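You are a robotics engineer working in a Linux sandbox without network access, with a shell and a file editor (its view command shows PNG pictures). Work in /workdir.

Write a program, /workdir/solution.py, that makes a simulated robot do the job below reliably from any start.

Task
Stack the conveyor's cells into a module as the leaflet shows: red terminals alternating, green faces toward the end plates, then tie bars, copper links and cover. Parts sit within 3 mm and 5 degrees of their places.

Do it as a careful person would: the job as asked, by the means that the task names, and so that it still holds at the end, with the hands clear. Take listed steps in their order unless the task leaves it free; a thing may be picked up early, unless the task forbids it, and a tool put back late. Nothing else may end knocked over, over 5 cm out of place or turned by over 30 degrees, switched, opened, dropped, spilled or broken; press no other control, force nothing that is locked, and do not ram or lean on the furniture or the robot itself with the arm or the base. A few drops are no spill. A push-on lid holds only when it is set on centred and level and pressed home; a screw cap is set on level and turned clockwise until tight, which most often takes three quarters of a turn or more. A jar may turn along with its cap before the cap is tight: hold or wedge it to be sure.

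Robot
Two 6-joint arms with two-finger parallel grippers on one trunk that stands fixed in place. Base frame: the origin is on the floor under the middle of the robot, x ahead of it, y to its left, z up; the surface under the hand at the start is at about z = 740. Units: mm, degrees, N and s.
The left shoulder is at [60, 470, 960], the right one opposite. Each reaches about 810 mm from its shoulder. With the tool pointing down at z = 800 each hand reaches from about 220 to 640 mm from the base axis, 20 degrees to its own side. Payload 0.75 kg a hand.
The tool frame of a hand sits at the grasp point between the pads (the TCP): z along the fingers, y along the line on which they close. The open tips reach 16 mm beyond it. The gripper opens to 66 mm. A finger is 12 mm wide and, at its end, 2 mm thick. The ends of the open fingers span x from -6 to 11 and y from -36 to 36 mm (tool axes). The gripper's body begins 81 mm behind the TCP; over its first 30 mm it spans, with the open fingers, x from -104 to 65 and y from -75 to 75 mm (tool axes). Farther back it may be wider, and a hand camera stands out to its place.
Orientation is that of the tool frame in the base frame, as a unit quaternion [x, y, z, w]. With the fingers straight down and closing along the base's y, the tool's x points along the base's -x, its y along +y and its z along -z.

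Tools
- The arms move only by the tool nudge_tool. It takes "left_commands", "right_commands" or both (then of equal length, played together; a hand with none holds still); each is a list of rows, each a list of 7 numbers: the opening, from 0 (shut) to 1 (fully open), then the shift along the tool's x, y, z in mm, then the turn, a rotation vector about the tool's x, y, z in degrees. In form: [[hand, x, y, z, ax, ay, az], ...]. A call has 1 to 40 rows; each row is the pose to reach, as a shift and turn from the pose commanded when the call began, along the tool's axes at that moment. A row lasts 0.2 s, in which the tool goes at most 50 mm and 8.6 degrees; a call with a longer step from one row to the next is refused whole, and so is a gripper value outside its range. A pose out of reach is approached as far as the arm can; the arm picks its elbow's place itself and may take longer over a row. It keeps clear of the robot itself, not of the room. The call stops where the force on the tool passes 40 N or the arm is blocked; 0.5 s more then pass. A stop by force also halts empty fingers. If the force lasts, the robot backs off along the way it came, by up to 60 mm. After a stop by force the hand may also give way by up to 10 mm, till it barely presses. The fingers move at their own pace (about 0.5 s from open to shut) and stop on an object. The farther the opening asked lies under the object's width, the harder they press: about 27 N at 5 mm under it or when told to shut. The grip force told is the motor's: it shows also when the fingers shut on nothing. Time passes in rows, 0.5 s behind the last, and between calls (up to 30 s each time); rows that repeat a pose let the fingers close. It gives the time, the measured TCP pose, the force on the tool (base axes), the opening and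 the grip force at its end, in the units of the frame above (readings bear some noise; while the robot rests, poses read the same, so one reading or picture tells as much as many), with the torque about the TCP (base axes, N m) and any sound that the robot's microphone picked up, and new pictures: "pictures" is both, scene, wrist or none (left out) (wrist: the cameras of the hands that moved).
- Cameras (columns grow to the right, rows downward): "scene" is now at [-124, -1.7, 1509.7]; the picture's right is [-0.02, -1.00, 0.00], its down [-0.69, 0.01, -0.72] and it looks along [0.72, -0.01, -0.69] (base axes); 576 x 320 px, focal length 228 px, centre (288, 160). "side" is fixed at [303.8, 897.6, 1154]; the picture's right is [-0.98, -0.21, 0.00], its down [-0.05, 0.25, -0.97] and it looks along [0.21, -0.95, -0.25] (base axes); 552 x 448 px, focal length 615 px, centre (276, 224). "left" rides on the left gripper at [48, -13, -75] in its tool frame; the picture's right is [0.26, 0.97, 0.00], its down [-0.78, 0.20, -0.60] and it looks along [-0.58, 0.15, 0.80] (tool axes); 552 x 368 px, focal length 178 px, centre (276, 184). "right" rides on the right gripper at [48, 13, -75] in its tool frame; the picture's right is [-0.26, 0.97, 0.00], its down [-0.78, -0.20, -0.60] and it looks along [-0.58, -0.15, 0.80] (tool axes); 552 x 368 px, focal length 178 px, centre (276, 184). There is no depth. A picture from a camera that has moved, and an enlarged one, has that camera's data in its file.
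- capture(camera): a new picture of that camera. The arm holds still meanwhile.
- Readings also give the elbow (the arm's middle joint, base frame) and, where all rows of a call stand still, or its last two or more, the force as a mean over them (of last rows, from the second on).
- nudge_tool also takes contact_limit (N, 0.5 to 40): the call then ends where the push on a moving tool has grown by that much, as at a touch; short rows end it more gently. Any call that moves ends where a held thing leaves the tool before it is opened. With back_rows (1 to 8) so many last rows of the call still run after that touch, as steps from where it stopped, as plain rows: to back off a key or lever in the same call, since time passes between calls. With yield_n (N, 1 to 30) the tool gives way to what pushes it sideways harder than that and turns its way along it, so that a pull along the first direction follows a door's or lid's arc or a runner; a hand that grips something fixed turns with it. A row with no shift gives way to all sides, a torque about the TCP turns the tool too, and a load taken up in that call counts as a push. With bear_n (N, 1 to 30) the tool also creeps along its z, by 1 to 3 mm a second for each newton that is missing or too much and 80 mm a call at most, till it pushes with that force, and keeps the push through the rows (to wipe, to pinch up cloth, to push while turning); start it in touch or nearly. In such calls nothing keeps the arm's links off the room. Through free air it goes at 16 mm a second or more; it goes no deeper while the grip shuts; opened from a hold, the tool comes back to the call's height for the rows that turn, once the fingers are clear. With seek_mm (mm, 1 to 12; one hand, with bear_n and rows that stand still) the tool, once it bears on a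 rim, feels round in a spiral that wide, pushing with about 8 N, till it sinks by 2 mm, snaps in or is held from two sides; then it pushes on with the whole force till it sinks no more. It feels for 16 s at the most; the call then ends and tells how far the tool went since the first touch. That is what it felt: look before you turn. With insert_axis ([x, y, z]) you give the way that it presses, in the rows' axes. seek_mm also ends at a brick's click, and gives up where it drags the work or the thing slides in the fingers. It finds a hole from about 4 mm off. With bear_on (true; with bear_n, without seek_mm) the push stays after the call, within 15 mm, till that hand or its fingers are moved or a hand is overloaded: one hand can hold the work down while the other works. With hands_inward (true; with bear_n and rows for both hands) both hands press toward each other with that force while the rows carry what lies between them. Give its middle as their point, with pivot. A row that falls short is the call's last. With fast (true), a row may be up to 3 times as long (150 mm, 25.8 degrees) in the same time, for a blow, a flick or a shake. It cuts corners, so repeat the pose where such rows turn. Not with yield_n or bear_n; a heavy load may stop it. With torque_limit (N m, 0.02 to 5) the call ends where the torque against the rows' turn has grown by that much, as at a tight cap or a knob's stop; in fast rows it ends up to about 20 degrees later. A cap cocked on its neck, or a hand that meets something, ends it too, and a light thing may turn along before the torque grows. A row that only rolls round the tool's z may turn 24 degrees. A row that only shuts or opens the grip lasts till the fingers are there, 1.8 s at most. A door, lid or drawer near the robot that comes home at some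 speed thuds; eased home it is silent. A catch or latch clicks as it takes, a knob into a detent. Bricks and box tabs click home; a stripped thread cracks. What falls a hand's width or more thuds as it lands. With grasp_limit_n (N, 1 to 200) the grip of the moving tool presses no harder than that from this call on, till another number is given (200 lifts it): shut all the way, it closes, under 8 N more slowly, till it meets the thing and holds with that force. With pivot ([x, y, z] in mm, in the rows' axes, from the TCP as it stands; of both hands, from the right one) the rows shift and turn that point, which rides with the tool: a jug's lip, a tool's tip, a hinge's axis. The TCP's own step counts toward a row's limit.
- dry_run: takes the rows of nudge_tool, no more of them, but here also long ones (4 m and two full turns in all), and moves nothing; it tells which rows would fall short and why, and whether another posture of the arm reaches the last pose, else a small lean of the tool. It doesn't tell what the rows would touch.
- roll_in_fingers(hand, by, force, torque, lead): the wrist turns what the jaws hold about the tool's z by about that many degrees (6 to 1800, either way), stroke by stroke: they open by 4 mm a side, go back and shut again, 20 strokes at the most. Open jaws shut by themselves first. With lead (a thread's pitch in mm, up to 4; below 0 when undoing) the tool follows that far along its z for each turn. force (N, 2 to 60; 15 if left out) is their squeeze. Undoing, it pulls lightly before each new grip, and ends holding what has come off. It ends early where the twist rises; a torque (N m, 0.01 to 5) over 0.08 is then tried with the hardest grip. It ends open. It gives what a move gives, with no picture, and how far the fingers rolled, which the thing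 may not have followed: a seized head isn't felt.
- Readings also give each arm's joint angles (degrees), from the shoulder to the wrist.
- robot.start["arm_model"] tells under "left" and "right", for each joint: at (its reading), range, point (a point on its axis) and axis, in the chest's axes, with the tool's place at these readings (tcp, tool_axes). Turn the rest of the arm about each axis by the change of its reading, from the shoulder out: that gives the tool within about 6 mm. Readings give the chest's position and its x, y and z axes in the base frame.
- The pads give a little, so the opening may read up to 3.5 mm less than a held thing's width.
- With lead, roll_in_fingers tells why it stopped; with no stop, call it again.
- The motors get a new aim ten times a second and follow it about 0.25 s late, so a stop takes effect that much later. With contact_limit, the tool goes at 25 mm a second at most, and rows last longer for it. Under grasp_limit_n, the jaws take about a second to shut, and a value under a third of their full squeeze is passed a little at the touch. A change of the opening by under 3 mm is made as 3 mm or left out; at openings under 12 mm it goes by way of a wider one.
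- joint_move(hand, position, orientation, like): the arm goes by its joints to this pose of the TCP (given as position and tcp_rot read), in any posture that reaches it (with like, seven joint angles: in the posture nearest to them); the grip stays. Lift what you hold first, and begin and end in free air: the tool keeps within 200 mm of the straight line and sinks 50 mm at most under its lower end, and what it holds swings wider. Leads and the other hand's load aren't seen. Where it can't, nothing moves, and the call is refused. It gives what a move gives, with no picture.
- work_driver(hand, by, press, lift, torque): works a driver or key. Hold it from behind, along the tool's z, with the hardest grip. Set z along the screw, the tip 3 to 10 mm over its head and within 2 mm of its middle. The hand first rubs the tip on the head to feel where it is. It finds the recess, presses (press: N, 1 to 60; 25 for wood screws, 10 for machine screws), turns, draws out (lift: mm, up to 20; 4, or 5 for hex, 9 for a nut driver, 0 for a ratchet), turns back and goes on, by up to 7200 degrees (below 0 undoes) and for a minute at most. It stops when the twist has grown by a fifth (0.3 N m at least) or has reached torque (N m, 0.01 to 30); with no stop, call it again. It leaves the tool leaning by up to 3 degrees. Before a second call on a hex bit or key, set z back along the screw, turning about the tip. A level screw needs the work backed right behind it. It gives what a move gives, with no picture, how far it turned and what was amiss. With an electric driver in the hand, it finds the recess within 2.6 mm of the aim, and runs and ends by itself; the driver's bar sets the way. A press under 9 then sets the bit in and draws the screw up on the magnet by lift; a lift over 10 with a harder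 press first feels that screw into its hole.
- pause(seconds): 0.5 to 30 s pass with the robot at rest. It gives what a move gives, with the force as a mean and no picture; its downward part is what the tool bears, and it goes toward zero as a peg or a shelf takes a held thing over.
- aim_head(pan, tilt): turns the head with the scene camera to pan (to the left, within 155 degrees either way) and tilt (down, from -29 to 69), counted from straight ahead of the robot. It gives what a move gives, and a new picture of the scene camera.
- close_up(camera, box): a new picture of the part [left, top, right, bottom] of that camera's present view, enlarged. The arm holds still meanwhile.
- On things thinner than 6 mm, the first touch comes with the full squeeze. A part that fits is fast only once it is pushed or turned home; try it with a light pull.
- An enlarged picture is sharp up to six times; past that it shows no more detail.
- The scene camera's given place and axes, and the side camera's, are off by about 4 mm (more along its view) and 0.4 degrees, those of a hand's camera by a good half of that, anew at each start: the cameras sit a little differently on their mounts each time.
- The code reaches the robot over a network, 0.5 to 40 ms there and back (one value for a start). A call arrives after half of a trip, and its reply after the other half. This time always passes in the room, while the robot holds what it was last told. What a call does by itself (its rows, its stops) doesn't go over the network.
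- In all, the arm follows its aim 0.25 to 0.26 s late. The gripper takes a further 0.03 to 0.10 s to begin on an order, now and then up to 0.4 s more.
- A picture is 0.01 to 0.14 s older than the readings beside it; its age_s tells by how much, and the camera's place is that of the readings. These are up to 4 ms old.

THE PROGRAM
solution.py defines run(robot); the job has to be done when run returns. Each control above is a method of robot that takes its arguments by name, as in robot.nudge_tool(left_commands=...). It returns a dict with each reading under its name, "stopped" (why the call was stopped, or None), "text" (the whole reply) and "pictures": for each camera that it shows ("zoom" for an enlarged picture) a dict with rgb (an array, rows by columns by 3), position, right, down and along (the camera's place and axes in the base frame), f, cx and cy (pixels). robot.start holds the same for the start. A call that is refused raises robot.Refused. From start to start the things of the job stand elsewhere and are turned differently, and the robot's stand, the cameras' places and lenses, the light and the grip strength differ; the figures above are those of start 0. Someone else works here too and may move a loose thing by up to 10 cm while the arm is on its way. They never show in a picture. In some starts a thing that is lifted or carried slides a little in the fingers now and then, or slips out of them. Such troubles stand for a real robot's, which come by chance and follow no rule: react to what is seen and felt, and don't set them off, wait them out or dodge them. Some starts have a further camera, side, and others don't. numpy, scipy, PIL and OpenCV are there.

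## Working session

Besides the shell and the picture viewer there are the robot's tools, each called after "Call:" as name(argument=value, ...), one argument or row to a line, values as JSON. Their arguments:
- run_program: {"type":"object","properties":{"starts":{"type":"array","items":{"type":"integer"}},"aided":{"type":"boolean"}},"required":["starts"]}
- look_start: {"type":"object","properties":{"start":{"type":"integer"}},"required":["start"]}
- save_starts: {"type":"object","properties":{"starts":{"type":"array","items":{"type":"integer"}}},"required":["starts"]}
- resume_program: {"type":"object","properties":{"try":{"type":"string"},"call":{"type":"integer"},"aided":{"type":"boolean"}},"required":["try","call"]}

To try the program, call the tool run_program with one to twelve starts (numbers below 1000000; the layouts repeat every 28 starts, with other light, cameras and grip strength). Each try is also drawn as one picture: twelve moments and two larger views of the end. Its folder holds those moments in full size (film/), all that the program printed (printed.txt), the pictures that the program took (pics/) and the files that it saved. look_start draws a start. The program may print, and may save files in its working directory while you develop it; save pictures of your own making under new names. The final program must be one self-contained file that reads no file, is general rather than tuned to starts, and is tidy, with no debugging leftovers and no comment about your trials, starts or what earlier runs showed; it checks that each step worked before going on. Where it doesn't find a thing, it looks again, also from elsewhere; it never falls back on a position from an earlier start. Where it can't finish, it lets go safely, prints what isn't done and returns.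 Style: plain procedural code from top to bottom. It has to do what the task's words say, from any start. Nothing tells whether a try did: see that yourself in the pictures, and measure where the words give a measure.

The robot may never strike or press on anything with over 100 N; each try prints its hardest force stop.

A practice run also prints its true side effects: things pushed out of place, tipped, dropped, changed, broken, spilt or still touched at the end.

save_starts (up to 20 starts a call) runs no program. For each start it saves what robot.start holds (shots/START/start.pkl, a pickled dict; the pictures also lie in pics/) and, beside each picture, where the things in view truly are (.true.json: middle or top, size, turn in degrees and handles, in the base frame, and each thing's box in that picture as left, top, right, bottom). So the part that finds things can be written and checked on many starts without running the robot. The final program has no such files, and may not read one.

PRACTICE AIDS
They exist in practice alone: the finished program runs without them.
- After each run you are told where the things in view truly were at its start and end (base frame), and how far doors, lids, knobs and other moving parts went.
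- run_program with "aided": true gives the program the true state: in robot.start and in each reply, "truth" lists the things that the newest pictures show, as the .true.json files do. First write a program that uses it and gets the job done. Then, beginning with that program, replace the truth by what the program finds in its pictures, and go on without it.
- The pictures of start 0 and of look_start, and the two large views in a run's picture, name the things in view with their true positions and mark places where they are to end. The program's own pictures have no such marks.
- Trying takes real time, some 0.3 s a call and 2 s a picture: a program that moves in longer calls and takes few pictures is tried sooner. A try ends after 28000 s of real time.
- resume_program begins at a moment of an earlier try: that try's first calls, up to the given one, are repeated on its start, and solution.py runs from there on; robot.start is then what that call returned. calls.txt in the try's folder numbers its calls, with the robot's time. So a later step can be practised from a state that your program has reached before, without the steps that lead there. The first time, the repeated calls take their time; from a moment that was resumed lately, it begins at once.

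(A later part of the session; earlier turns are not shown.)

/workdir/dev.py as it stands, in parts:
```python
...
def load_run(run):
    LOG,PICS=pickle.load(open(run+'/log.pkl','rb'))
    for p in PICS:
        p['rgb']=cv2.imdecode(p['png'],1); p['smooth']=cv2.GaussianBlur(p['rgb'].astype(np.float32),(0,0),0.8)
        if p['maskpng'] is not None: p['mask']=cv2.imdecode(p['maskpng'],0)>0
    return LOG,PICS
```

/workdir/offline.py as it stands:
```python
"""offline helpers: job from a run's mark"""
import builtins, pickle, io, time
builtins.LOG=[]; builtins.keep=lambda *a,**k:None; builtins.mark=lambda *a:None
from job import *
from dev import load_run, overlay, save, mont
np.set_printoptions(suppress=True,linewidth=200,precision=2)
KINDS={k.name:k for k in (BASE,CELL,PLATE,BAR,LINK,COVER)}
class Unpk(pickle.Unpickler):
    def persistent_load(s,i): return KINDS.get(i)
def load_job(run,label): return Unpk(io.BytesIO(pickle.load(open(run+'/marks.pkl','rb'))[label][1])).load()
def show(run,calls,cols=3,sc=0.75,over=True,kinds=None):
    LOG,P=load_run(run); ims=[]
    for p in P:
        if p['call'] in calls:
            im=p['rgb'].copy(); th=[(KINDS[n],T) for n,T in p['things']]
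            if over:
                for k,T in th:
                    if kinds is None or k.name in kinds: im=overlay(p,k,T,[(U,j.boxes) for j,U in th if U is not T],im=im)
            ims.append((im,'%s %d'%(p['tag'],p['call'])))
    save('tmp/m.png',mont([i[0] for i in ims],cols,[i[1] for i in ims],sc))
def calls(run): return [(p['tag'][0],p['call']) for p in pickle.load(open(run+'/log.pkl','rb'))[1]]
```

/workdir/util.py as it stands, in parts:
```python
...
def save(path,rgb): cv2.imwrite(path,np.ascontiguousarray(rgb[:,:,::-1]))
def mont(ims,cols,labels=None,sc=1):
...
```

Call:
run_program(
  starts=[60,64,68,69,46,75,49,54],
)

```text
start 60: the program ran to its end; ended at 1427 s after 837 calls; force stops 0; side effects: none; picture: runs/034_start60/film.png
truly, at the start (base frame, mm): green-faced short cell middle [333.0, 267.0, 842.0], turned -180.0 degrees; short cell middle [405.0, 267.0, 842.0], turned -180.0 degrees; short cell middle [477.0, 267.0, 842.0], turned -180.0 degrees; short cell middle [549.0, 267.0, 842.0], turned -180.0 degrees; short cell middle [333.0, 433.0, 842.0], turned -180.0 degrees; short cell middle [405.0, 433.0, 842.0], turned -180.0 degrees; short cell middle [549.0, 433.0, 842.0], turned -180.0 degrees; green-faced short cell middle [477.0, 433.0, 842.0], turned -180.0 degrees; eared end plate middle [664.0, -132.0, 802.0], turned 8.0 degrees; tie bar middle [404.0, -341.0, 745.0], turned -85.0 degrees; eared end plate middle [643.0, 83.0, 802.0], turned -4.0 degrees; tie bar middle [473.0, -335.0, 745.0], turned -82.0 degrees; copper link middle [287.0, -246.0, 745.0], turned 93.0 degrees; copper link middle [318.0, -388.0, 745.0], turned -42.0 degrees; copper link middle [408.0, -579.0, 745.0], turned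 -176.0 degrees; copper link middle [296.0, -50.0, 745.0], turned -77.0 degrees
truly, at the end (base frame, mm): green-faced short cell middle [454.0, -135.0, 816.0], turned -90.0 degrees; short cell middle [454.0, -108.0, 816.0], turned 90.0 degrees; short cell middle [453.0, -82.0, 816.0], turned -90.0 degrees; short cell middle [453.0, -54.0, 816.0], turned 90.0 degrees; short cell middle [454.0, -27.0, 816.0], turned -90.0 degrees; short cell middle [453.0, -1.0, 816.0], turned 90.0 degrees; short cell middle [453.0, 27.0, 816.0], turned -89.0 degrees; green-faced short cell middle [452.0, 54.0, 816.0], turned 91.0 degrees; eared end plate middle [452.0, 77.0, 826.0], turned 90.0 degrees; tie bar middle [479.0, -41.0, 861.0], turned 90.0 degrees; eared end plate middle [454.0, -157.0, 826.0], turned -90.0 degrees; tie bar middle [427.0, -40.0, 861.0], turned 90.0 degrees; copper link middle [510.0, -68.0, 864.0], turned -89.0 degrees; copper link middle [510.0, -122.0, 864.0], turned 89.0 degrees; copper link middle [398.0, -95.0, 864.0], turned -87.0 degrees; copper link middle [510.0, -14.0, 864.0], turned 92.0 degrees

start 64: the program ran to its end; ended at 1458 s after 869 calls; force stops 0; side effects: none; picture: runs/034_start64/film.png
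truly, at the start (base frame, mm): green-faced short cell middle [333.0, 167.0, 842.0], turned -180.0 degrees; short cell middle [405.0, 167.0, 842.0], turned -180.0 degrees; short cell middle [477.0, 167.0, 842.0], turned -180.0 degrees; short cell middle [549.0, 167.0, 842.0], turned -180.0 degrees; short cell middle [333.0, 333.0, 842.0], turned -180.0 degrees; short cell middle [405.0, 333.0, 842.0], turned -180.0 degrees; short cell middle [549.0, 333.0, 842.0], turned -180.0 degrees; green-faced short cell middle [477.0, 333.0, 842.0], turned -180.0 degrees; eared end plate middle [637.0, -251.0, 802.0], turned -14.0 degrees; tie bar middle [412.0, -447.0, 745.0], turned -90.0 degrees; eared end plate middle [648.0, -44.0, 802.0], turned 10.0 degrees; tie bar middle [446.0, -455.0, 745.0], turned -90.0 degrees; copper link middle [288.0, -150.0, 745.0], turned 119.0 degrees; copper link middle [332.0, -481.0, 745.0], turned 138.0 degrees; copper link middle [338.0, -386.0, 745.0], turned -162.0 degrees; copper link middle [374.0, -658.0, 745.0], turned 69.0 degrees
truly, at the end (base frame, mm): green-faced short cell middle [454.0, -235.0, 816.0], turned -90.0 degrees; short cell middle [454.0, -208.0, 816.0], turned 90.0 degrees; short cell middle [453.0, -181.0, 816.0], turned -90.0 degrees; short cell middle [454.0, -73.0, 816.0], turned -90.0 degrees; short cell middle [454.0, -155.0, 816.0], turned 90.0 degrees; short cell middle [453.0, -127.0, 816.0], turned -90.0 degrees; short cell middle [454.0, -100.0, 816.0], turned 90.0 degrees; green-faced short cell middle [454.0, -47.0, 816.0], turned 90.0 degrees; eared end plate middle [453.0, -22.0, 826.0], turned 90.0 degrees; tie bar middle [480.0, -139.0, 861.0], turned -90.0 degrees; eared end plate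 middle [454.0, -257.0, 826.0], turned -90.0 degrees; tie bar middle [428.0, -140.0, 861.0], turned -90.0 degrees; copper link middle [509.0, -60.0, 864.0], turned -90.0 degrees; copper link middle [397.0, -86.0, 864.0], turned 90.0 degrees; copper link middle [510.0, -221.0, 864.0], turned -90.0 degrees; copper link middle [398.0, -194.0, 864.0], turned 92.0 degrees

start 68: the program ran to its end; ended at 1621 s after 724 calls; force stops 0; side effects: pm cell on the floor; picture: runs/034_start68/film.png
truly, at the start (base frame, mm): green-faced short cell middle [383.0, 17.0, 842.0], turned -180.0 degrees; short cell middle [455.0, 17.0, 842.0], turned -180.0 degrees; short cell middle [527.0, 17.0, 842.0], turned -180.0 degrees; short cell middle [599.0, 17.0, 842.0], turned -180.0 degrees; short cell middle [383.0, 183.0, 842.0], turned -180.0 degrees; short cell middle [455.0, 183.0, 842.0], turned -180.0 degrees; short cell middle [599.0, 183.0, 842.0], turned -180.0 degrees; green-faced short cell middle [527.0, 183.0, 842.0], turned -180.0 degrees; eared end plate middle [661.0, -400.0, 802.0], turned 17.0 degrees; tie bar middle [435.0, -624.0, 745.0], turned -91.0 degrees; eared end plate middle [668.0, -153.0, 802.0], turned -16.0 degrees; tie bar middle [556.0, -592.0, 745.0], turned -79.0 degrees; copper link middle [352.0, -266.0, 745.0], turned -117.0 degrees; copper link middle [370.0, -508.0, 745.0], turned 114.0 degrees; copper link middle [321.0, -723.0, 745.0], turned -66.0 degrees; copper link middle [351.0, -830.0, 745.0], turned -57.0 degrees
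truly, at the end (base frame, mm): green-faced short cell middle [504.0, -385.0, 816.0], turned -90.0 degrees; short cell middle [503.0, -332.0, 816.0], turned -90.0 degrees; short cell middle [503.0, -252.0, 816.0], turned 90.0 degrees; short cell middle [504.0, -225.0, 816.0], turned -90.0 degrees; short cell middle [503.0, -358.0, 816.0], turned 90.0 degrees; short cell middle [503.0, -305.0, 816.0], turned 90.0 degrees; short cell middle [503.0, -279.0, 816.0], turned -90.0 degrees; green-faced short cell middle [569.0, 125.0, 13.0], turned 80.0 degrees; eared end plate middle [480.0, -794.0, 802.0], turned -91.0 degrees; tie bar middle [435.0, -624.0, 745.0], turned -91.0 degrees; eared end plate middle [503.0, -407.0, 826.0], turned -90.0 degrees; tie bar middle [556.0, -592.0, 745.0], turned -79.0 degrees; copper link middle [352.0, -266.0, 745.0], turned -117.0 degrees; copper link middle [370.0, -508.0, 745.0], turned 114.0 degrees; copper link middle [321.0, -723.0, 745.0], turned -66.0 degrees; copper link middle [351.0, -830.0, 745.0], turned -57.0 degrees

start 69: the program ran to its end; ended at 708 s after 379 calls; force stops 0; side effects: none; picture: runs/034_start69/film.png
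truly, at the start (base frame, mm): green-faced short cell middle [333.0, 267.0, 842.0], turned -180.0 degrees; short cell middle [405.0, 267.0, 842.0], turned -180.0 degrees; short cell middle [477.0, 267.0, 842.0], turned -180.0 degrees; short cell middle [549.0, 267.0, 842.0], turned -180.0 degrees; short cell middle [333.0, 433.0, 842.0], turned -180.0 degrees; short cell middle [405.0, 433.0, 842.0], turned -180.0 degrees; short cell middle [549.0, 433.0, 842.0], turned -180.0 degrees; green-faced short cell middle [477.0, 433.0, 842.0], turned -180.0 degrees; eared end plate middle [655.0, -98.0, 802.0], turned 8.0 degrees; tie bar middle [400.0, -355.0, 745.0], turned -90.0 degrees; eared end plate middle [634.0, 103.0, 802.0], turned -2.0 degrees; tie bar middle [446.0, -377.0, 745.0], turned -88.0 degrees; copper link middle [281.0, -426.0, 745.0], turned -117.0 degrees; copper link middle [302.0, -101.0, 745.0], turned 56.0 degrees; copper link middle [291.0, -351.0, 745.0], turned 17.0 degrees; copper link middle [318.0, -519.0, 745.0], turned 113.0 degrees
truly, at the end (base frame, mm): green-faced short cell middle [384.0, 267.0, 811.0], turned -170.0 degrees; short cell middle [453.0, -108.0, 816.0], turned 90.0 degrees; short cell middle [454.0, -81.0, 816.0], turned -90.0 degrees; short cell middle [453.0, -54.0, 816.0], turned 90.0 degrees; short cell middle [453.0, -27.0, 816.0], turned -90.0 degrees; short cell middle [453.0, -1.0, 816.0], turned 90.0 degrees; short cell middle [453.0, 26.0, 816.0], turned -90.0 degrees; green-faced short cell middle [454.0, -135.0, 816.0], turned -90.0 degrees; eared end plate middle [574.0, -564.0, 802.0], turned 91.0 degrees; tie bar middle [400.0, -355.0, 745.0], turned -90.0 degrees; eared end plate middle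 [454.0, -157.0, 826.0], turned -90.0 degrees; tie bar middle [446.0, -377.0, 745.0], turned -88.0 degrees; copper link middle [281.0, -426.0, 745.0], turned -117.0 degrees; copper link middle [302.0, -101.0, 745.0], turned 56.0 degrees; copper link middle [291.0, -351.0, 745.0], turned 17.0 degrees; copper link middle [318.0, -519.0, 745.0], turned 113.0 degrees

start 46: the program ran to its end; ended at 1552 s after 892 calls; force stops 0; side effects: none; picture: runs/034_start46/film.png
truly, at the start (base frame, mm): green-faced short cell middle [333.0, 117.0, 842.0], turned -180.0 degrees; short cell middle [405.0, 117.0, 842.0], turned -180.0 degrees; short cell middle [477.0, 117.0, 842.0], turned -180.0 degrees; short cell middle [549.0, 117.0, 842.0], turned -180.0 degrees; short cell middle [333.0, 283.0, 842.0], turned -180.0 degrees; short cell middle [405.0, 283.0, 842.0], turned -180.0 degrees; short cell middle [549.0, 283.0, 842.0], turned -180.0 degrees; green-faced short cell middle [477.0, 283.0, 842.0], turned -180.0 degrees; eared end plate middle [661.0, -238.0, 802.0], turned -13.0 degrees; tie bar middle [408.0, -484.0, 745.0], turned -91.0 degrees; eared end plate middle [597.0, -85.0, 802.0], turned 6.0 degrees; tie bar middle [478.0, -549.0, 745.0], turned -89.0 degrees; copper link middle [305.0, -201.0, 745.0], turned -93.0 degrees; copper link middle [291.0, -442.0, 745.0], turned -83.0 degrees; copper link middle [317.0, -509.0, 745.0], turned 168.0 degrees; copper link middle [295.0, -633.0, 745.0], turned -74.0 degrees
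truly, at the end (base frame, mm): green-faced short cell middle [453.0, -284.0, 816.0], turned -90.0 degrees; short cell middle [454.0, -257.0, 816.0], turned 90.0 degrees; short cell middle [453.0, -230.0, 816.0], turned -90.0 degrees; short cell middle [453.0, -124.0, 816.0], turned -90.0 degrees; short cell middle [452.0, -204.0, 816.0], turned 90.0 degrees; short cell middle [453.0, -177.0, 816.0], turned -90.0 degrees; short cell middle [453.0, -151.0, 816.0], turned 90.0 degrees; green-faced short cell middle [454.0, -97.0, 816.0], turned 90.0 degrees; eared end plate middle [454.0, -307.0, 826.0], turned 90.0 degrees; tie bar middle [479.0, -190.0, 861.0], turned -90.0 degrees; eared end plate middle [454.0, -73.0, 826.0], turned -90.0 degrees; tie bar middle [428.0, -189.0, 861.0], turned -90.0 degrees; copper link middle [510.0, -110.0, 864.0], turned 86.0 degrees; copper link middle [509.0, -217.0, 864.0], turned -87.0 degrees; copper link middle [510.0, -270.0, 864.0], turned 90.0 degrees; copper link middle [398.0, -191.0, 864.0], turned -93.0 degrees

start 75: the program ran to its end; ended at 1061 s after 554 calls; force stops 2, the hardest at 46 N; side effects: none; picture: runs/034_start75/film.png
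truly, at the start (base frame, mm): green-faced short cell middle [383.0, 67.0, 842.0], turned -180.0 degrees; short cell middle [455.0, 67.0, 842.0], turned -180.0 degrees; short cell middle [527.0, 67.0, 842.0], turned -180.0 degrees; short cell middle [599.0, 67.0, 842.0], turned -180.0 degrees; short cell middle [383.0, 233.0, 842.0], turned -180.0 degrees; short cell middle [455.0, 233.0, 842.0], turned -180.0 degrees; short cell middle [599.0, 233.0, 842.0], turned -180.0 degrees; green-faced short cell middle [527.0, 233.0, 842.0], turned -180.0 degrees; eared end plate middle [697.0, -340.0, 802.0], turned -7.0 degrees; tie bar middle [388.0, -449.0, 745.0], turned -92.0 degrees; eared end plate middle [703.0, -131.0, 802.0], turned -21.0 degrees; tie bar middle [498.0, -582.0, 745.0], turned -89.0 degrees; copper link middle [444.0, -435.0, 745.0], turned 6.0 degrees; copper link middle [443.0, -504.0, 745.0], turned -99.0 degrees; copper link middle [446.0, -582.0, 745.0], turned -146.0 degrees; copper link middle [440.0, -724.0, 745.0], turned -139.0 degrees
truly, at the end (base frame, mm): green-faced short cell middle [504.0, -335.0, 816.0], turned -90.0 degrees; short cell middle [504.0, -308.0, 816.0], turned 90.0 degrees; short cell middle [503.0, -227.0, 816.0], turned -90.0 degrees; short cell middle [502.0, -200.0, 816.0], turned 90.0 degrees; short cell middle [503.0, -282.0, 816.0], turned -90.0 degrees; short cell middle [503.0, -254.0, 816.0], turned 90.0 degrees; short cell middle [313.0, -128.0, 753.0], turned 13.0 degrees; green-faced short cell middle [527.0, 233.0, 842.0], turned -180.0 degrees; eared end plate middle [642.0, -406.0, 802.0], turned -61.0 degrees; tie bar middle [388.0, -449.0, 745.0], turned -92.0 degrees; eared end plate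 middle [503.0, -357.0, 826.0], turned 90.0 degrees; tie bar middle [498.0, -582.0, 745.0], turned -89.0 degrees; copper link middle [444.0, -435.0, 745.0], turned 6.0 degrees; copper link middle [443.0, -504.0, 745.0], turned -99.0 degrees; copper link middle [399.0, -598.0, 745.0], turned -148.0 degrees; copper link middle [384.0, -736.0, 745.0], turned 89.0 degrees

start 49: the program ran to its end; ended at 988 s after 551 calls; force stops 0; side effects: none; picture: runs/034_start49/film.png
truly, at the start (base frame, mm): green-faced short cell middle [333.0, 167.0, 842.0], turned -180.0 degrees; short cell middle [405.0, 167.0, 842.0], turned -180.0 degrees; short cell middle [477.0, 167.0, 842.0], turned -180.0 degrees; short cell middle [549.0, 167.0, 842.0], turned -180.0 degrees; short cell middle [333.0, 333.0, 842.0], turned -180.0 degrees; short cell middle [405.0, 333.0, 842.0], turned -180.0 degrees; short cell middle [549.0, 333.0, 842.0], turned -180.0 degrees; green-faced short cell middle [477.0, 333.0, 842.0], turned -180.0 degrees; eared end plate middle [672.0, -150.0, 802.0], turned -3.0 degrees; tie bar middle [517.0, -458.0, 745.0], turned -84.0 degrees; eared end plate middle [625.0, 3.0, 802.0], turned 3.0 degrees; tie bar middle [440.0, -471.0, 745.0], turned -87.0 degrees; copper link middle [304.0, -332.0, 745.0], turned -36.0 degrees; copper link middle [340.0, -427.0, 745.0], turned -158.0 degrees; copper link middle [392.0, -556.0, 745.0], turned 112.0 degrees; copper link middle [319.0, -546.0, 745.0], turned 58.0 degrees
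truly, at the end (base frame, mm): green-faced short cell middle [454.0, -235.0, 816.0], turned -90.0 degrees; short cell middle [452.0, -208.0, 816.0], turned 90.0 degrees; short cell middle [453.0, -181.0, 816.0], turned -90.0 degrees; short cell middle [638.0, 167.0, 775.0], turned 0.0 degrees; short cell middle [454.0, -153.0, 816.0], turned 90.0 degrees; short cell middle [453.0, -126.0, 816.0], turned -90.0 degrees; short cell middle [453.0, -99.0, 816.0], turned 90.0 degrees; green-faced short cell middle [477.0, 333.0, 842.0], turned -180.0 degrees; eared end plate middle [590.0, -294.0, 802.0], turned 1.0 degrees; tie bar middle [517.0, -458.0, 745.0], turned -84.0 degrees; eared end plate middle [453.0, -257.0, 826.0], turned -90.0 degrees; tie bar middle [440.0, -471.0, 745.0], turned -87.0 degrees; copper link middle [304.0, -332.0, 745.0], turned -36.0 degrees; copper link middle [340.0, -427.0, 745.0], turned -158.0 degrees; copper link middle [392.0, -556.0, 745.0], turned 112.0 degrees; copper link middle [319.0, -546.0, 745.0], turned 58.0 degrees

start 54: the program ran to its end; ended at 1621 s after 925 calls; force stops 0; side effects: none; picture: runs/034_start54/film.png
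truly, at the start (base frame, mm): green-faced short cell middle [383.0, 67.0, 842.0], turned -180.0 degrees; short cell middle [455.0, 67.0, 842.0], turned -180.0 degrees; short cell middle [527.0, 67.0, 842.0], turned -180.0 degrees; short cell middle [599.0, 67.0, 842.0], turned -180.0 degrees; short cell middle [383.0, 233.0, 842.0], turned -180.0 degrees; short cell middle [455.0, 233.0, 842.0], turned -180.0 degrees; short cell middle [599.0, 233.0, 842.0], turned -180.0 degrees; green-faced short cell middle [527.0, 233.0, 842.0], turned -180.0 degrees; eared end plate middle [714.0, -287.0, 802.0], turned 9.0 degrees; tie bar middle [450.0, -555.0, 745.0], turned -90.0 degrees; eared end plate middle [683.0, -90.0, 802.0], turned -7.0 degrees; tie bar middle [541.0, -605.0, 745.0], turned 96.0 degrees; copper link middle [368.0, -419.0, 745.0], turned 155.0 degrees; copper link middle [376.0, -784.0, 745.0], turned 151.0 degrees; copper link middle [557.0, -432.0, 745.0], turned -18.0 degrees; copper link middle [457.0, -755.0, 745.0], turned 16.0 degrees
truly, at the end (base frame, mm): green-faced short cell middle [503.0, -335.0, 816.0], turned -90.0 degrees; short cell middle [503.0, -308.0, 816.0], turned 90.0 degrees; short cell middle [504.0, -200.0, 816.0], turned 90.0 degrees; short cell middle [503.0, -173.0, 816.0], turned -89.0 degrees; short cell middle [504.0, -281.0, 816.0], turned -90.0 degrees; short cell middle [504.0, -254.0, 816.0], turned 90.0 degrees; short cell middle [504.0, -227.0, 816.0], turned -90.0 degrees; green-faced short cell middle [504.0, -146.0, 816.0], turned 91.0 degrees; eared end plate middle [504.0, -123.0, 826.0], turned -90.0 degrees; tie bar middle [531.0, -239.0, 861.0], turned -90.0 degrees; eared end plate middle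 [504.0, -357.0, 826.0], turned -90.0 degrees; tie bar middle [478.0, -239.0, 861.0], turned 90.0 degrees; copper link middle [560.0, -213.0, 864.0], turned 90.0 degrees; copper link middle [448.0, -294.0, 864.0], turned 89.0 degrees; copper link middle [560.0, -268.0, 864.0], turned -90.0 degrees; copper link middle [448.0, -240.0, 864.0], turned 90.0 degrees
```

```bash
cd /workdir; cat sm.sh; for s in 68 69 75 49; do echo "== $s"; grep -n -E "^(PLAN|ANEW|FAILED|LOST|FOUND|NO PLAN|Not|STOP|carry|set_down|  trace|  slid)" runs/034_start$s/out.txt | tail -22 | cut -c1-170; done
```

```text
#!/bin/sh
# sm.sh run start : condensed log
grep -E '^==|PLAN|RESULT|STOP|>>|LOST|FOUND|FAILED|not seen|Error|Not done|carry:|TUCK|NO PLAN|^[a-z_]+: ' runs/$1_start$2/out.txt | sed -E 's/ \{.*//; s/ wall.*//; s/  +/ /g; s/travel (left|right).*TUCK/TUCK/' | cut -c1-110 | awk '/^==/{printf "\n%s %s:", $2, $4; next} /^PLAN/{sub(/PLAN/,""); sub(/ (cell|end plate|tie bar|copper link|cover) \[.*/,""); printf "%s;", $0; next} /RESULT/{sub(/.*RESULT [a-z ]*/,""); printf " R %s;", $0; next} />>/{n++; if(n<4||!/out of reach/) printf "\n   %s\n", $0; next} {printf " {%s}", $0}' | cut -c1-${3:-700}
echo
== 68
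708:  trace 5 0.04
711:  trace 0.3 0.0
712:  trace 5 0.0
715:  trace 0.3 0.0
716:  trace 5 0.0
719:  trace 0.3 0.03
720:  trace 5 0.08
722:  trace 0.3 0.03
723:  trace 5 0.06
726:  trace 0.3 0.07
727:  trace 5 0.19
730:  trace 0.3 0.0
731:  trace 5 0.0
733:  trace 0.3 0.0
734:  trace 5 0.0
736:  trace 0.3 0.0
737:  trace 5 0.0
739:  trace 0.3 0.0
740:  trace 5 0.0
742:  trace 0.3 0.0
743:  trace 5 0.0
745:Not done, as these parts are missing: cell, end plate, tie bar, tie bar, copper link, copper link, copper link, copper link, copper link, copper link, copper link, co
== 69
81:  trace 0.3 0.92
82:FOUND end plate [474.09 -62.82 764.25] 0 [ 13.98  -0.04 -46.18   1.95   1.36   0.11]
85:PLAN r c5 L15 q42>26 end plate [474.09 -62.82 764.25]
125:PLAN l c11 L23 q2>50H(-19,15,24) cell [336.94 263.12 790.  ]
133:STOP [341.16 266.11 916.25] [ 23.55  -1.51 124.13  26.99  51.81  90.59] 0.0
134:carry: the part has slipped out of the fingers
135:FAILED
136:LOST cell [343.15 260.92 822.66]
138:  trace 0.3 0.63
139:  trace 5 0.74
140:FOUND cell [311.77 262.42 804.05] 93 [-31.38   1.5  -18.61   1.32  94.69   3.7 ]
141:PLAN l c11 L23 q21>50H(-19,15,24) cell [480.83 429.47 790.  ]
154:PLAN r c12 L8a10 q43H>53Ht11/46 cell [437.98 -25.15 764.  ]
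182:PLAN l c10 L8 q15>39H(-139,45,0) cell [408.91 263.2  790.  ]
196:PLAN r c6 L8 q40H>47Ht11/56 cell [316.38   4.93 740.  ]
225:PLAN l c8 L30 q24>57Ht11/42 cell [480.24 263.37 790.  ]
255:PLAN l c9 L23a5 q47H>52Ht11/49 cell [552.41 263.56 790.  ]
284:PLAN l c5 L15 q-3>50Ht11/52 cell [337.47 429.28 790.  ]
313:PLAN l c4 L8 q9>48Ht11/54 cell [409.19 429.41 790.  ]
342:PLAN l c4 L8 q33>43Ht11/63 cell [552.94 429.58 790.  ]
371:NO PLAN cell [311.77 262.42 804.05]
373:Not done, as these parts are missing: cell, end plate, tie bar, tie bar, copper link, copper link, copper link, copper link, copper link, copper link, copper link, co
== 75
337:STOP [ 404.75 -120.98  874.93] [ 49.86  51.9   72.98 111.82  39.19  59.09] 26.4
340:  trace 0.3 0.19
341:  trace 5 0.72
342:FOUND cell [ 370.58 -114.79  747.06] 90 [-26.42  22.32 -40.46  18.76 -94.53   9.38]
343:PLAN l c23 L30a5 q45H>50H(-121,357,50) cell [529.35  68.8  790.  ]
357:PLAN r c9 L8 q35>37(-117,-499,0) copper link [ 452.19 -581.51  740.  ]
361:LOST copper link [ 452.19 -581.51  740.  ]
362:carry: the copper link is no longer there
363:FAILED
365:  trace 0.3 0.95
366:FOUND copper link [ 404.87 -597.64  740.04] 0 [-47.32 -16.13   0.04   0.     0.    -3.  ]
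367:PLAN r c9 L8 q41>37(-117,-499,0) copper link [ 446.74 -723.72  740.  ]
379:PLAN r c9 L8 q36>32(-117,-409,0) copper link [ 425.41 -656.99  740.  ]
391:PLAN r c13 L52 q45H>50(-57,-409,0) cell [387.08 116.47 790.  ]
404:PLAN r c4 L8 q27>38Ht11/72 cell [ 448.43 -647.09  740.  ]
433:PLAN l c32 DRAGL60 q62H>51H(92,474,50) cell [600.76  69.15 790.  ]
441:  slid [-1.23  1.24  3.01  0.43 -0.09 -0.43] [-0.3, -1.2, -9.0]
446:PLAN l c18 L23a5 q45H>49H(-121,332,50) cell [601.52 238.34 790.  ]
459:PLAN r c12 L45 q43H>49H(-57,-439,0) cell [385.37  95.04 790.  ]
473:PLAN r c4 L8 q26>42Ht11/66 cell [ 449.78 -677.31  740.  ]
502:NO PLAN cell [ 370.58 -114.79  747.06]
504:Not done, as these parts are missing: cell, cell, end plate, tie bar, tie bar, copper link, copper link, copper link, copper link, copper link, copper link, copper li
== 49
198:FOUND cell [405.9  169.86 790.49] 0 [  0.08   4.39 -56.82   0.64   0.38   0.49]
199:PLAN l c12 L23 q38>56H(-19,87,24) cell [405.9  169.86 790.49]
213:PLAN r c6 L15 q40H>47Ht11/58 cell [435.38 -51.1  764.  ]
242:PLAN l c10 L30 q28>51H(-19,87,24) cell [475.61 167.48 790.  ]
256:PLAN r c6 L15 q40H>51Ht11/50 cell [435.17 -52.65 764.  ]
298:PLAN l c9 L30 q13>51H(-19,87,24) cell [333.44 333.72 790.  ]
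312:PLAN r c6 L8 q44H>50Ht11/51 cell [430.09 -46.76 764.  ]
342:PLAN r c9 L8 q42>48(120,-483,0) copper link [293.36 -79.53 740.  ]
354:PLAN l c12 L15 q45H>51H(-139,57,0) cell [547.94 167.74 790.  ]
365:STOP [540.29 154.55 948.31] [ 29.55  43.31  45.44  10.69  84.03 118.21] 0.0
366:carry: the part has slipped out of the fingers
367:FAILED
368:LOST cell [541.67 152.26 854.49]
370:  trace 0.3 0.08
371:  trace 5 0.57
372:FOUND cell [563.23 164.29 808.  ] 99 [ 21.56  12.03 -46.5    0.39  99.64  -1.29]
373:PLAN l c10 L8 q10>50H(-139,87,0) cell [405.08 333.53 790.  ]
386:PLAN r c5 L0 q36>49Ht11/52 cell [313.74 -49.62 740.  ]
416:PLAN l c11 L30 q34>48H(-139,27,0) cell [548.76 333.57 790.  ]
430:PLAN r c4 L8 q24>50Ht11/51 cell [ 312.8  -108.94  740.  ]
470:NO PLAN cell [563.23 164.29 808.  ]
472:Not done, as these parts are missing: cell, cell, end plate, tie bar, tie bar, copper link, copper link, copper link, copper link, copper link, copper link, copper li
```

```bash
cd /workdir && for s in 60 64 46 54; do echo "== $s"; grep -n -E "^(PLAN.*(DRAG|plate)|ANEW|FAILED|LOST|FOUND|NO PLAN|Not|STOP|carry|set_down|  trace|  slid)" runs/034_start$s/out.txt | cut -c1-170; done; cat a34.py
```

```text
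== 60
50:PLAN l c14 L52x q54H>59H(-39,-41,24) end plate [642.91  92.76 740.  ]
67:PLAN r c4 L8 q45>39 end plate [413.72 -72.07 764.  ]
380:PLAN r c30 DRAGL38x q56H>39(162,-160,0) end plate [ 664.87 -122.15  740.  ]
388:  slid [-0.94 -2.19  4.41 -0.17  0.57 -0.25] [-0.1, -1.0, -5.2]
405:PLAN r c14 L37x q39>33(-139,19,0) end plate [ 613.53 -193.47  740.  ]
418:PLAN l c4 L8 q42>42 end plate [313.42 -14.75 740.  ]
525:ANEW l c4 L31a15 q54>49
634:carry: the fingers have shut on nothing
635:FAILED
636:LOST copper link [ 321.14 -380.53  739.97]
638:  trace 0.3 0.44
639:  trace 5 0.42
640:FOUND copper link [ 415.97 -372.46  740.  ] 0 [ 94.83   8.07   0.03   0.     0.   -35.41]
== 64
50:PLAN r c23 DRAGL52x q59H>42(141,12,0) end plate [648.8  -45.72 740.  ]
57:  slid [-1.72 -0.87  2.76 -0.14  0.38 -0.18] [3.8, 3.9, -5.3]
64:PLAN r c11 L30x q46H>52(-19,-18,24) end plate [ 592.71 -128.67  740.  ]
79:PLAN r c4 L8 q28>28 end plate [ 434.13 -160.11  764.  ]
463:PLAN r c12 L37x q41>55H(121,-198,0) end plate [ 637.03 -253.08  740.  ]
477:PLAN r c5 L15 q31>48H end plate [ 572.65 -342.57  740.  ]
== 46
49:PLAN r c12 L37x q47H>51(-39,9,24) end plate [ 659.12 -236.63  740.  ]
65:PLAN r c4 L8 q29>25 end plate [ 411.38 -181.75  764.  ]
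485:PLAN r c17 DRAGL30x q54H>35(141,-51,0) end plate [595.83 -83.85 740.  ]
493:  slid [ 1.94 -2.01  8.2  -0.19 -0.08 -0.08] [1.3, 0.8, -5.9]
498:PLAN r c8 L30a10 q43>34 end plate [ 590.61 -240.04  740.  ]
610:carry: the fingers have shut on nothing
611:FAILED
612:LOST copper link [ 354.79 -570.26  739.95]
614:  trace 0.3 0.92
615:FOUND copper link [ 428.98 -561.02  740.32] 0 [74.19  9.24  0.37  0.    0.   -0.18]
== 54
49:PLAN r c30 L52a22 q60H>63H(141,34,0) end plate [687.07 -92.05 740.  ]
64:PLAN r c11 L30x q45H>48(-39,4,24) end plate [ 647.36 -209.36  740.  ]
79:PLAN r c4 L8 q24>30 end plate [ 466.25 -240.47  764.  ]
108:PLAN r c16 L45x q45H>52H(100,-536,0) end plate [ 718.27 -289.32  740.  ]
297:carry: the fingers have shut on nothing
298:FAILED
299:LOST copper link [ 366.54 -219.69  740.98]
301:  trace 0.3 0.0
302:  trace 5 0.0
303:FOUND copper link [ 341.64 -130.97  740.  ] 0 [-24.9   88.71  -0.98   0.     0.    -0.51]
409:PLAN l c22 DRAGL45a5 q56H>51H(95,382,50) cell [601.91  65.28 790.  ]
417:  slid [-2.85 -3.61 -0.59  0.12 -0.16 -1.29] [5.3, -1.9, -7.9]
423:carry: the spot is taken
424:FAILED
517:PLAN r c7 L37 q40>31 end plate [ 607.12 -777.31  740.  ]
import glob,re
for f in sorted(glob.glob('runs/02[3-9]_*/out.txt')+glob.glob('runs/03*/out.txt')):
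    L=open(f).read().splitlines()
    for i,l in enumerate(L):
        if 'left the tool' in l:
            pl=next(k for k in L[i::-1] if k.startswith('PLAN'))
            prev=next(k for k in L[i-1::-1] if k.startswith('  '))
            lost=next((k for k in L[i:i+8] if k.startswith('LOST')),''); fo=next((k for k in L[i:i+60] if k.startswith(('FOUND','PLAN'))),'')
            g=lambda s:[round(float(v)) for v in re.search(r'\[(.*?)\]',s)[1].split()] if '[' in s else None
            print(f[5:-8],re.search(r'row \d+',l)[0],prev.split()[0],pl.split(' [')[0][-5:],'from',g(pl),'lost',g(lost),fo[:5],g(fo))
```

```bash
cd /workdir && python3 a34.py | tail -22 | cut -c1-150; sed -n 125,141p runs/034_start69/out.txt | cut -c1-250; echo; sed -n 354,373p runs/034_start49/out.txt | cut -c1-250; echo; sed -n 318,343p runs/034_start75/out.txt | cut -c1-250
```

```text
024_start4 row 40 travel  cell from [406, 264, 790] lost None PLAN  [471, 36, 762]
026_start15 row 7 gap plate from [464, -190, 764] lost [464, -189, 794] FOUND [460, -192, 764]
026_start8 row 30 travel  cell from [307, -34, 740] lost [462, -217, 799] FOUND [458, -207, 764]
027_start12 row 37 travel  cell from [600, 185, 790] lost [460, 182, 817] FOUND [457, 180, 790]
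027_start12 row 7 gap  cell from [457, 180, 790] lost [460, 178, 821] FOUND [455, 182, 790]
029_start13 row 18 travel  cell from [474, 270, 790] lost [382, 253, 928] PLAN  [546, 271, 790]
029_start13 row 24 travel  cell from [330, 435, 790] lost [455, -38, 825] FOUND [458, -24, 764]
030_start39 row 7 gap plate from [619, -78, 740] lost [620, -75, 768] FOUND [618, -77, 740]
030_start39 row 7 travel plate from [436, -147, 764] lost [446, -161, 913]  None
030_start39 row 3 travel  cell from [544, 124, 790] lost [547, 113, 844] FOUND [544, 125, 790]
030_start39 row 6 gap  cell from [298, -83, 740] lost [299, -84, 769] FOUND [297, -86, 740]
031_start12 row 6 gap  cell from [383, 22, 790] lost [384, 23, 823] FOUND [385, 20, 790]
031_start22 row 13 travel  cell from [333, -151, 740] lost [404, -178, 918] FOUND [326, -154, 740]
032_start36 row 8 gap  cell from [335, 330, 790] lost [340, 328, 822] FOUND [339, 329, 790]
032_start38 row 5 travel  cell from [279, -37, 740] lost [282, -34, 845]  None
032_start51 row 40 travel  cell from [550, 339, 790] lost [529, 112, 954]  None
034_start49 row 4 travel  cell from [404, 168, 790] lost [406, 165, 847] FOUND [406, 170, 790]
034_start49 row 4 travel  cell from [548, 168, 790] lost [542, 152, 854] FOUND [563, 164, 808]
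034_start68 row 5 gap  cell from [381, 16, 790] lost [391, 16, 819] FOUND [388, 15, 791]
034_start68 row 7 gap  cell from [388, 15, 791] lost [393, 17, 821]  None
034_start69 row 20 travel plate from [639, 100, 740] lost [460, -63, 810] FOUND [474, -63, 764]
034_start69 row 7 gap  cell from [337, 263, 790] lost [343, 261, 823] FOUND [312, 262, 804]
PLAN l c11 L23 q2>50H(-19,15,24) cell [336.94 263.12 790.  ]
  travel right 86.0 [[19.0, 79.0, 70.0], [19.0, 79.0, 70.0], [-12.0, 99.0, 91.0], [-12.0, 99.0, 91.0]] 
  travel left 27.0 [[-11.0, 97.0, 94.0], [-11.0, 97.0, 94.0], [-4.0, 123.0, 57.0], [-4.0, 123.0, 57.0]] 
  sight 0.89 [ 0.12  0.53 -0.15  0.18 -0.19  0.16]
  hunt 0 [-0.09  0.13  0.97 -0.11  0.12  0.13]
  hunt 1 [-1.01  0.3  -0.34 -0.02  0.15 -0.12]
  gap 26.2 23.5 [-0.48  0.55  0.26 -0.03  0.03  0.09]
   >> 124 nudge_tool stopped in row 7 (left hand): the held thing left the tool; the commanded pose is now the measured one
STOP [341.16 266.11 916.25] [ 23.55  -1.51 124.13  26.99  51.81  90.59] 0.0
carry: the part has slipped out of the fingers
FAILED
LOST cell [343.15 260.92 822.66]
  travel left 116.0 [[-10.0, 113.0, 68.0], [-10.0, 113.0, 68.0], [-10.0, 97.0, 94.0], [-10.0, 97.0, 94.0]] 
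  trace 0.3 0.63
  trace 5 0.74
FOUND cell [311.77 262.42 804.05] 93 [-31.38   1.5  -18.61   1.32  94.69   3.7 ]
PLAN l c11 L23 q21>50H(-19,15,24) cell [480.83 429.47 790.  ]

PLAN l c12 L15 q45H>51H(-139,57,0) cell [547.94 167.74 790.  ]
  travel right 41.0 [[42.0, 74.0, 59.0], [42.0, 74.0, 59.0], [-10.0, 98.0, 93.0], [-10.0, 98.0, 93.0]] 
  travel left 30.0 [[-12.0, 99.0, 93.0], [-12.0, 99.0, 93.0], [42.0, 51.0, 81.0], [42.0, 51.0, 81.0]] 
  sight 0.84 [-0.28 -0.32 -1.26  0.08  0.2  -0.01]
  hunt 2 [-0.33  0.53  0.71 -0.44 -0.18  0.15]
  hunt 4 [ 0.06  0.43 -0.65 -1.5   0.36 -0.08]
  gap 26.2 33.1 [-0.95  0.06  0.63 -0.37  1.5  -0.01]
  held 0.82 [ 0.05  0.23 -0.1  -0.17 -0.08 -0.03] [0.48 0.28 0.14 0.2  0.3  0.08] 0 26.2
  routes [(22, 66), (22, 66), (22, 66), (24, 38), (25, 38), (23, 38)]
  travel left 23.0 [[45.0, 50.0, 80.0], [45.0, 46.0, 84.0], [46.0, 43.0, 78.0], [51.0, 50.0, 68.0]] 
   >> 410 nudge_tool stopped in row 4 (left hand): the held thing left the tool; the commanded pose is now the measured one
STOP [540.29 154.55 948.31] [ 29.55  43.31  45.44  10.69  84.03 118.21] 0.0
carry: the part has slipped out of the fingers
FAILED
LOST cell [541.67 152.26 854.49]
  travel left 161.0 [[39.0, 33.0, 92.0], [39.0, 33.0, 92.0], [-11.0, 99.0, 93.0], [-11.0, 99.0, 93.0]] 
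  trace 0.3 0.08
  trace 5 0.57
FOUND cell [563.23 164.29 808.  ] 99 [ 21.56  12.03 -46.5    0.39  99.64  -1.29]
PLAN l c10 L8 q10>50H(-139,87,0) cell [405.08 333.53 790.  ]

  travel right 99.0 [[47.0, 34.0, 112.0], [47.0, 34.0, 112.0], [-10.0, 98.0, 94.0], [-10.0, 98.0, 94.0]] 
  travel left 25.0 [[-11.0, 98.0, 94.0], [-11.0, 98.0, 94.0], [45.0, 54.0, 79.0], [45.0, 54.0, 79.0]] 
  sight 0.84 [ 1.95 -0.37  0.44 -0.01  0.22  0.03]
  hunt 1 [-0.65 -0.15  3.39 -0.37  0.03 -0.01]
  hunt 0 [-0.08 -1.52 -0.41 -0.37  0.03 -0.01]
  gap 26.4 33.4 [ 0.64 -0.17  1.54  0.12  0.37  0.04]
  held 0.84 [ 0.54  0.39  0.42 -0.04  0.66 -0.16] [0.56 0.22 0.13 0.18 0.35 0.11] 2 26.4
  routes [(12, 118), (13, 117), (12, 120), (12, 95), (13, 94), (12, 97)]
  travel left 13.0 [[49.0, 50.0, 79.0], [49.0, 32.0, 94.0], [50.0, 45.0, 57.0], [55.0, 49.0, 49.0]] 
  held 0.93 [-31.6   -1.43 -42.43   0.74 -35.57   0.69] [1.77 0.5  0.93 0.36 0.87 0.69] 3168 26.4
   >> 344 nudge_tool stopped in row 9 (left hand): the force on the tool passed its limit at 44 N (the readings are from after the stop); the commanded pose is now the measured one
STOP [ 394.07 -121.76  870.38] [ 50.04  51.92  72.46 106.08  40.16  63.9 ] 26.4
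carry: stopped in row 9 (left hand): the force on the tool passed its limit at 44 N (the readings are from after the stop); the commanded pose is now the measured one
FAILED
  routes [(-44, 370), (-43, 370), (-45, 380), (-44, 362), (-43, 359), (-45, 370)]
  travel left -43.0 [[52.0, 72.0, 40.0], [52.0, 72.0, 40.0], [52.0, 44.0, 89.0], [54.0, 62.0, 81.0]] 
set_down: there is no free way for the hand
LOST cell [ 384.28 -134.5   782.61]
   >> 345 nudge_tool stopped in row 7 (left hand): the force on the tool passed its limit at 46 N (the readings are from after the stop); the commanded pose is now the measured one
STOP [ 404.75 -120.98  874.93] [ 49.86  51.9   72.98 111.82  39.19  59.09] 26.4
lower: stopped in row 7 (left hand): the force on the tool passed its limit at 46 N (the readings are from after the stop); the commanded pose is now the measured one
  travel left 59.0 [[39.0, 78.0, 38.0], [39.0, 78.0, 38.0], [-11.0, 99.0, 94.0], [-11.0, 99.0, 94.0]] 
  trace 0.3 0.19
  trace 5 0.72
FOUND cell [ 370.58 -114.79  747.06] 90 [-26.42  22.32 -40.46  18.76 -94.53   9.38]
PLAN l c23 L30a5 q45H>50H(-121,357,50) cell [529.35  68.8  790.  ]
```

```bash
cd /workdir && grep -n -E "^(PLAN|ANEW|FAILED|LOST|FOUND|NO PLAN|Not|STOP|carry|set_down|  slid|>>)" runs/034_start68/out.txt | tail -22 | cut -c1-170
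```

```text
324:PLAN r c6 L15 q42H>48Ht11/54 cell [382.82  14.9  790.  ]
354:PLAN l c19 L30a11 q47H>51H(-123,398,50) cell [525.86  16.59 790.  ]
368:PLAN l c9 L8 q26>40H(-124,306,50) cell [381.78 108.18 790.  ]
381:PLAN r c6 L15 q43H>52Ht11/47 cell [380.45  17.18 790.  ]
411:PLAN l c40 DRAGL53a10 q59H>50H(93,474,50) cell [598.01  17.37 790.  ]
419:  slid [-3.29 -4.09  9.26  0.02  0.17 -0.05] [-4.0, -1.0, -5.7]
424:PLAN l c19 L30a5 q46H>51H(-123,398,50) cell [598.84 184.52 790.  ]
437:PLAN l c11 L8 q34>40H(-124,306,50) cell [380.4  107.34 790.  ]
450:PLAN r c7 L8a5 q46H>49Ht11/52 cell [381.02  17.67 790.  ]
480:PLAN l c12 L0 q44H>46H(-124,306,50) cell [526.76 183.31 790.  ]
494:PLAN r c8 L8a5 q45H>54Ht11/43 cell [380.98  16.23 790.  ]
502:STOP [382.55  14.52 912.13] [ 56.6   44.58  49.64  -0.58  76.5  148.97] 0.0
503:carry: the part has slipped out of the fingers
504:FAILED
505:LOST cell [390.98  16.46 818.73]
508:FOUND cell [388.06  15.02 790.66] 0 [ -2.92  -1.45 -28.08   0.06   5.16   0.12]
509:PLAN r c9 L8a5 q46H>54Ht11/43 cell [388.06  15.02 790.66]
516:STOP [385.45  14.17 913.54] [ 56.26  45.39  47.84  -0.31  77.92 -31.43] 0.0
517:carry: the part has slipped out of the fingers
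518:FAILED
519:LOST cell [393.13  16.55 821.11]
745:Not done, as these parts are missing: cell, end plate, tie bar, tie bar, copper link, copper link, copper link, copper link, copper link, copper link, copper link, co
```

```bash
cd /workdir && python3 - <<'E'
from offline import *
print([c for c in calls('runs/034_start69') if 110<c[1]<140]); print([c for c in calls('runs/034_start49') if 400<c[1]<420]); print([c for c in calls('runs/034_start75') if 330<c[1]<360])
L=calls('runs/034_start69')
E
ls runs/034_start69/film | head -20
```

```text
[('r', 114), ('r', 117), ('l', 120), ('s', 130), ('s', 131), ('s', 132), ('l', 134), ('l', 139)]
[('l', 409), ('s', 416), ('s', 417), ('s', 418)]
[('r', 333), ('l', 336), ('l', 341), ('l', 343), ('s', 351), ('s', 352), ('s', 353), ('l', 355)]
00_0s.png
01_27s.png
02_62s.png
03_101s.png
04_134s.png
05_170s.png
06_237s.png
07_299s.png
08_375s.png
09_471s.png
10_592s.png
11_708s.png
```

View /workdir/runs/034_start69/film.png

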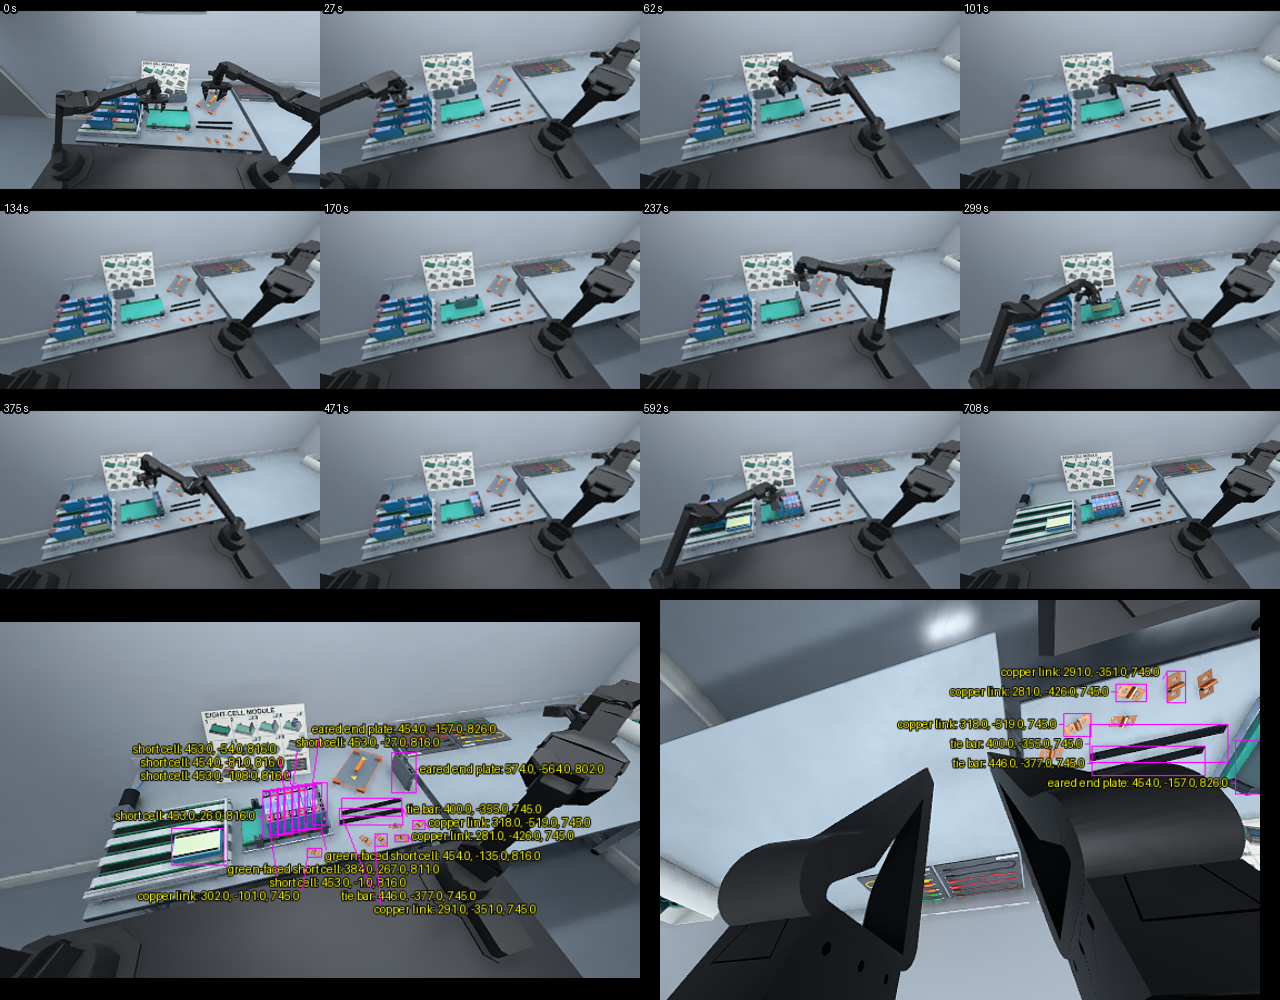

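```bash
cd /workdir && python3 - <<'E'
from offline import *
ims=[]
for run,cs in (('runs/034_start69',(130,)),('runs/034_start49',(409,416)),('runs/034_start75',(341,343,352))):
    LOG_,P=load_run(run)
    for p in P:
        if p['call'] in cs: ims.append((p['rgb'],'%s %s %d'%(run[-2:],p['tag'],p['call'])))
save('tmp/m.png',mont([i[0] for i in ims],2,[i[1] for i in ims],1.0))
print([i[0].shape for i in ims])
E
```

```text
[(320, 576, 3), (368, 552, 3), (320, 576, 3), (368, 552, 3), (368, 552, 3), (320, 576, 3)]
```

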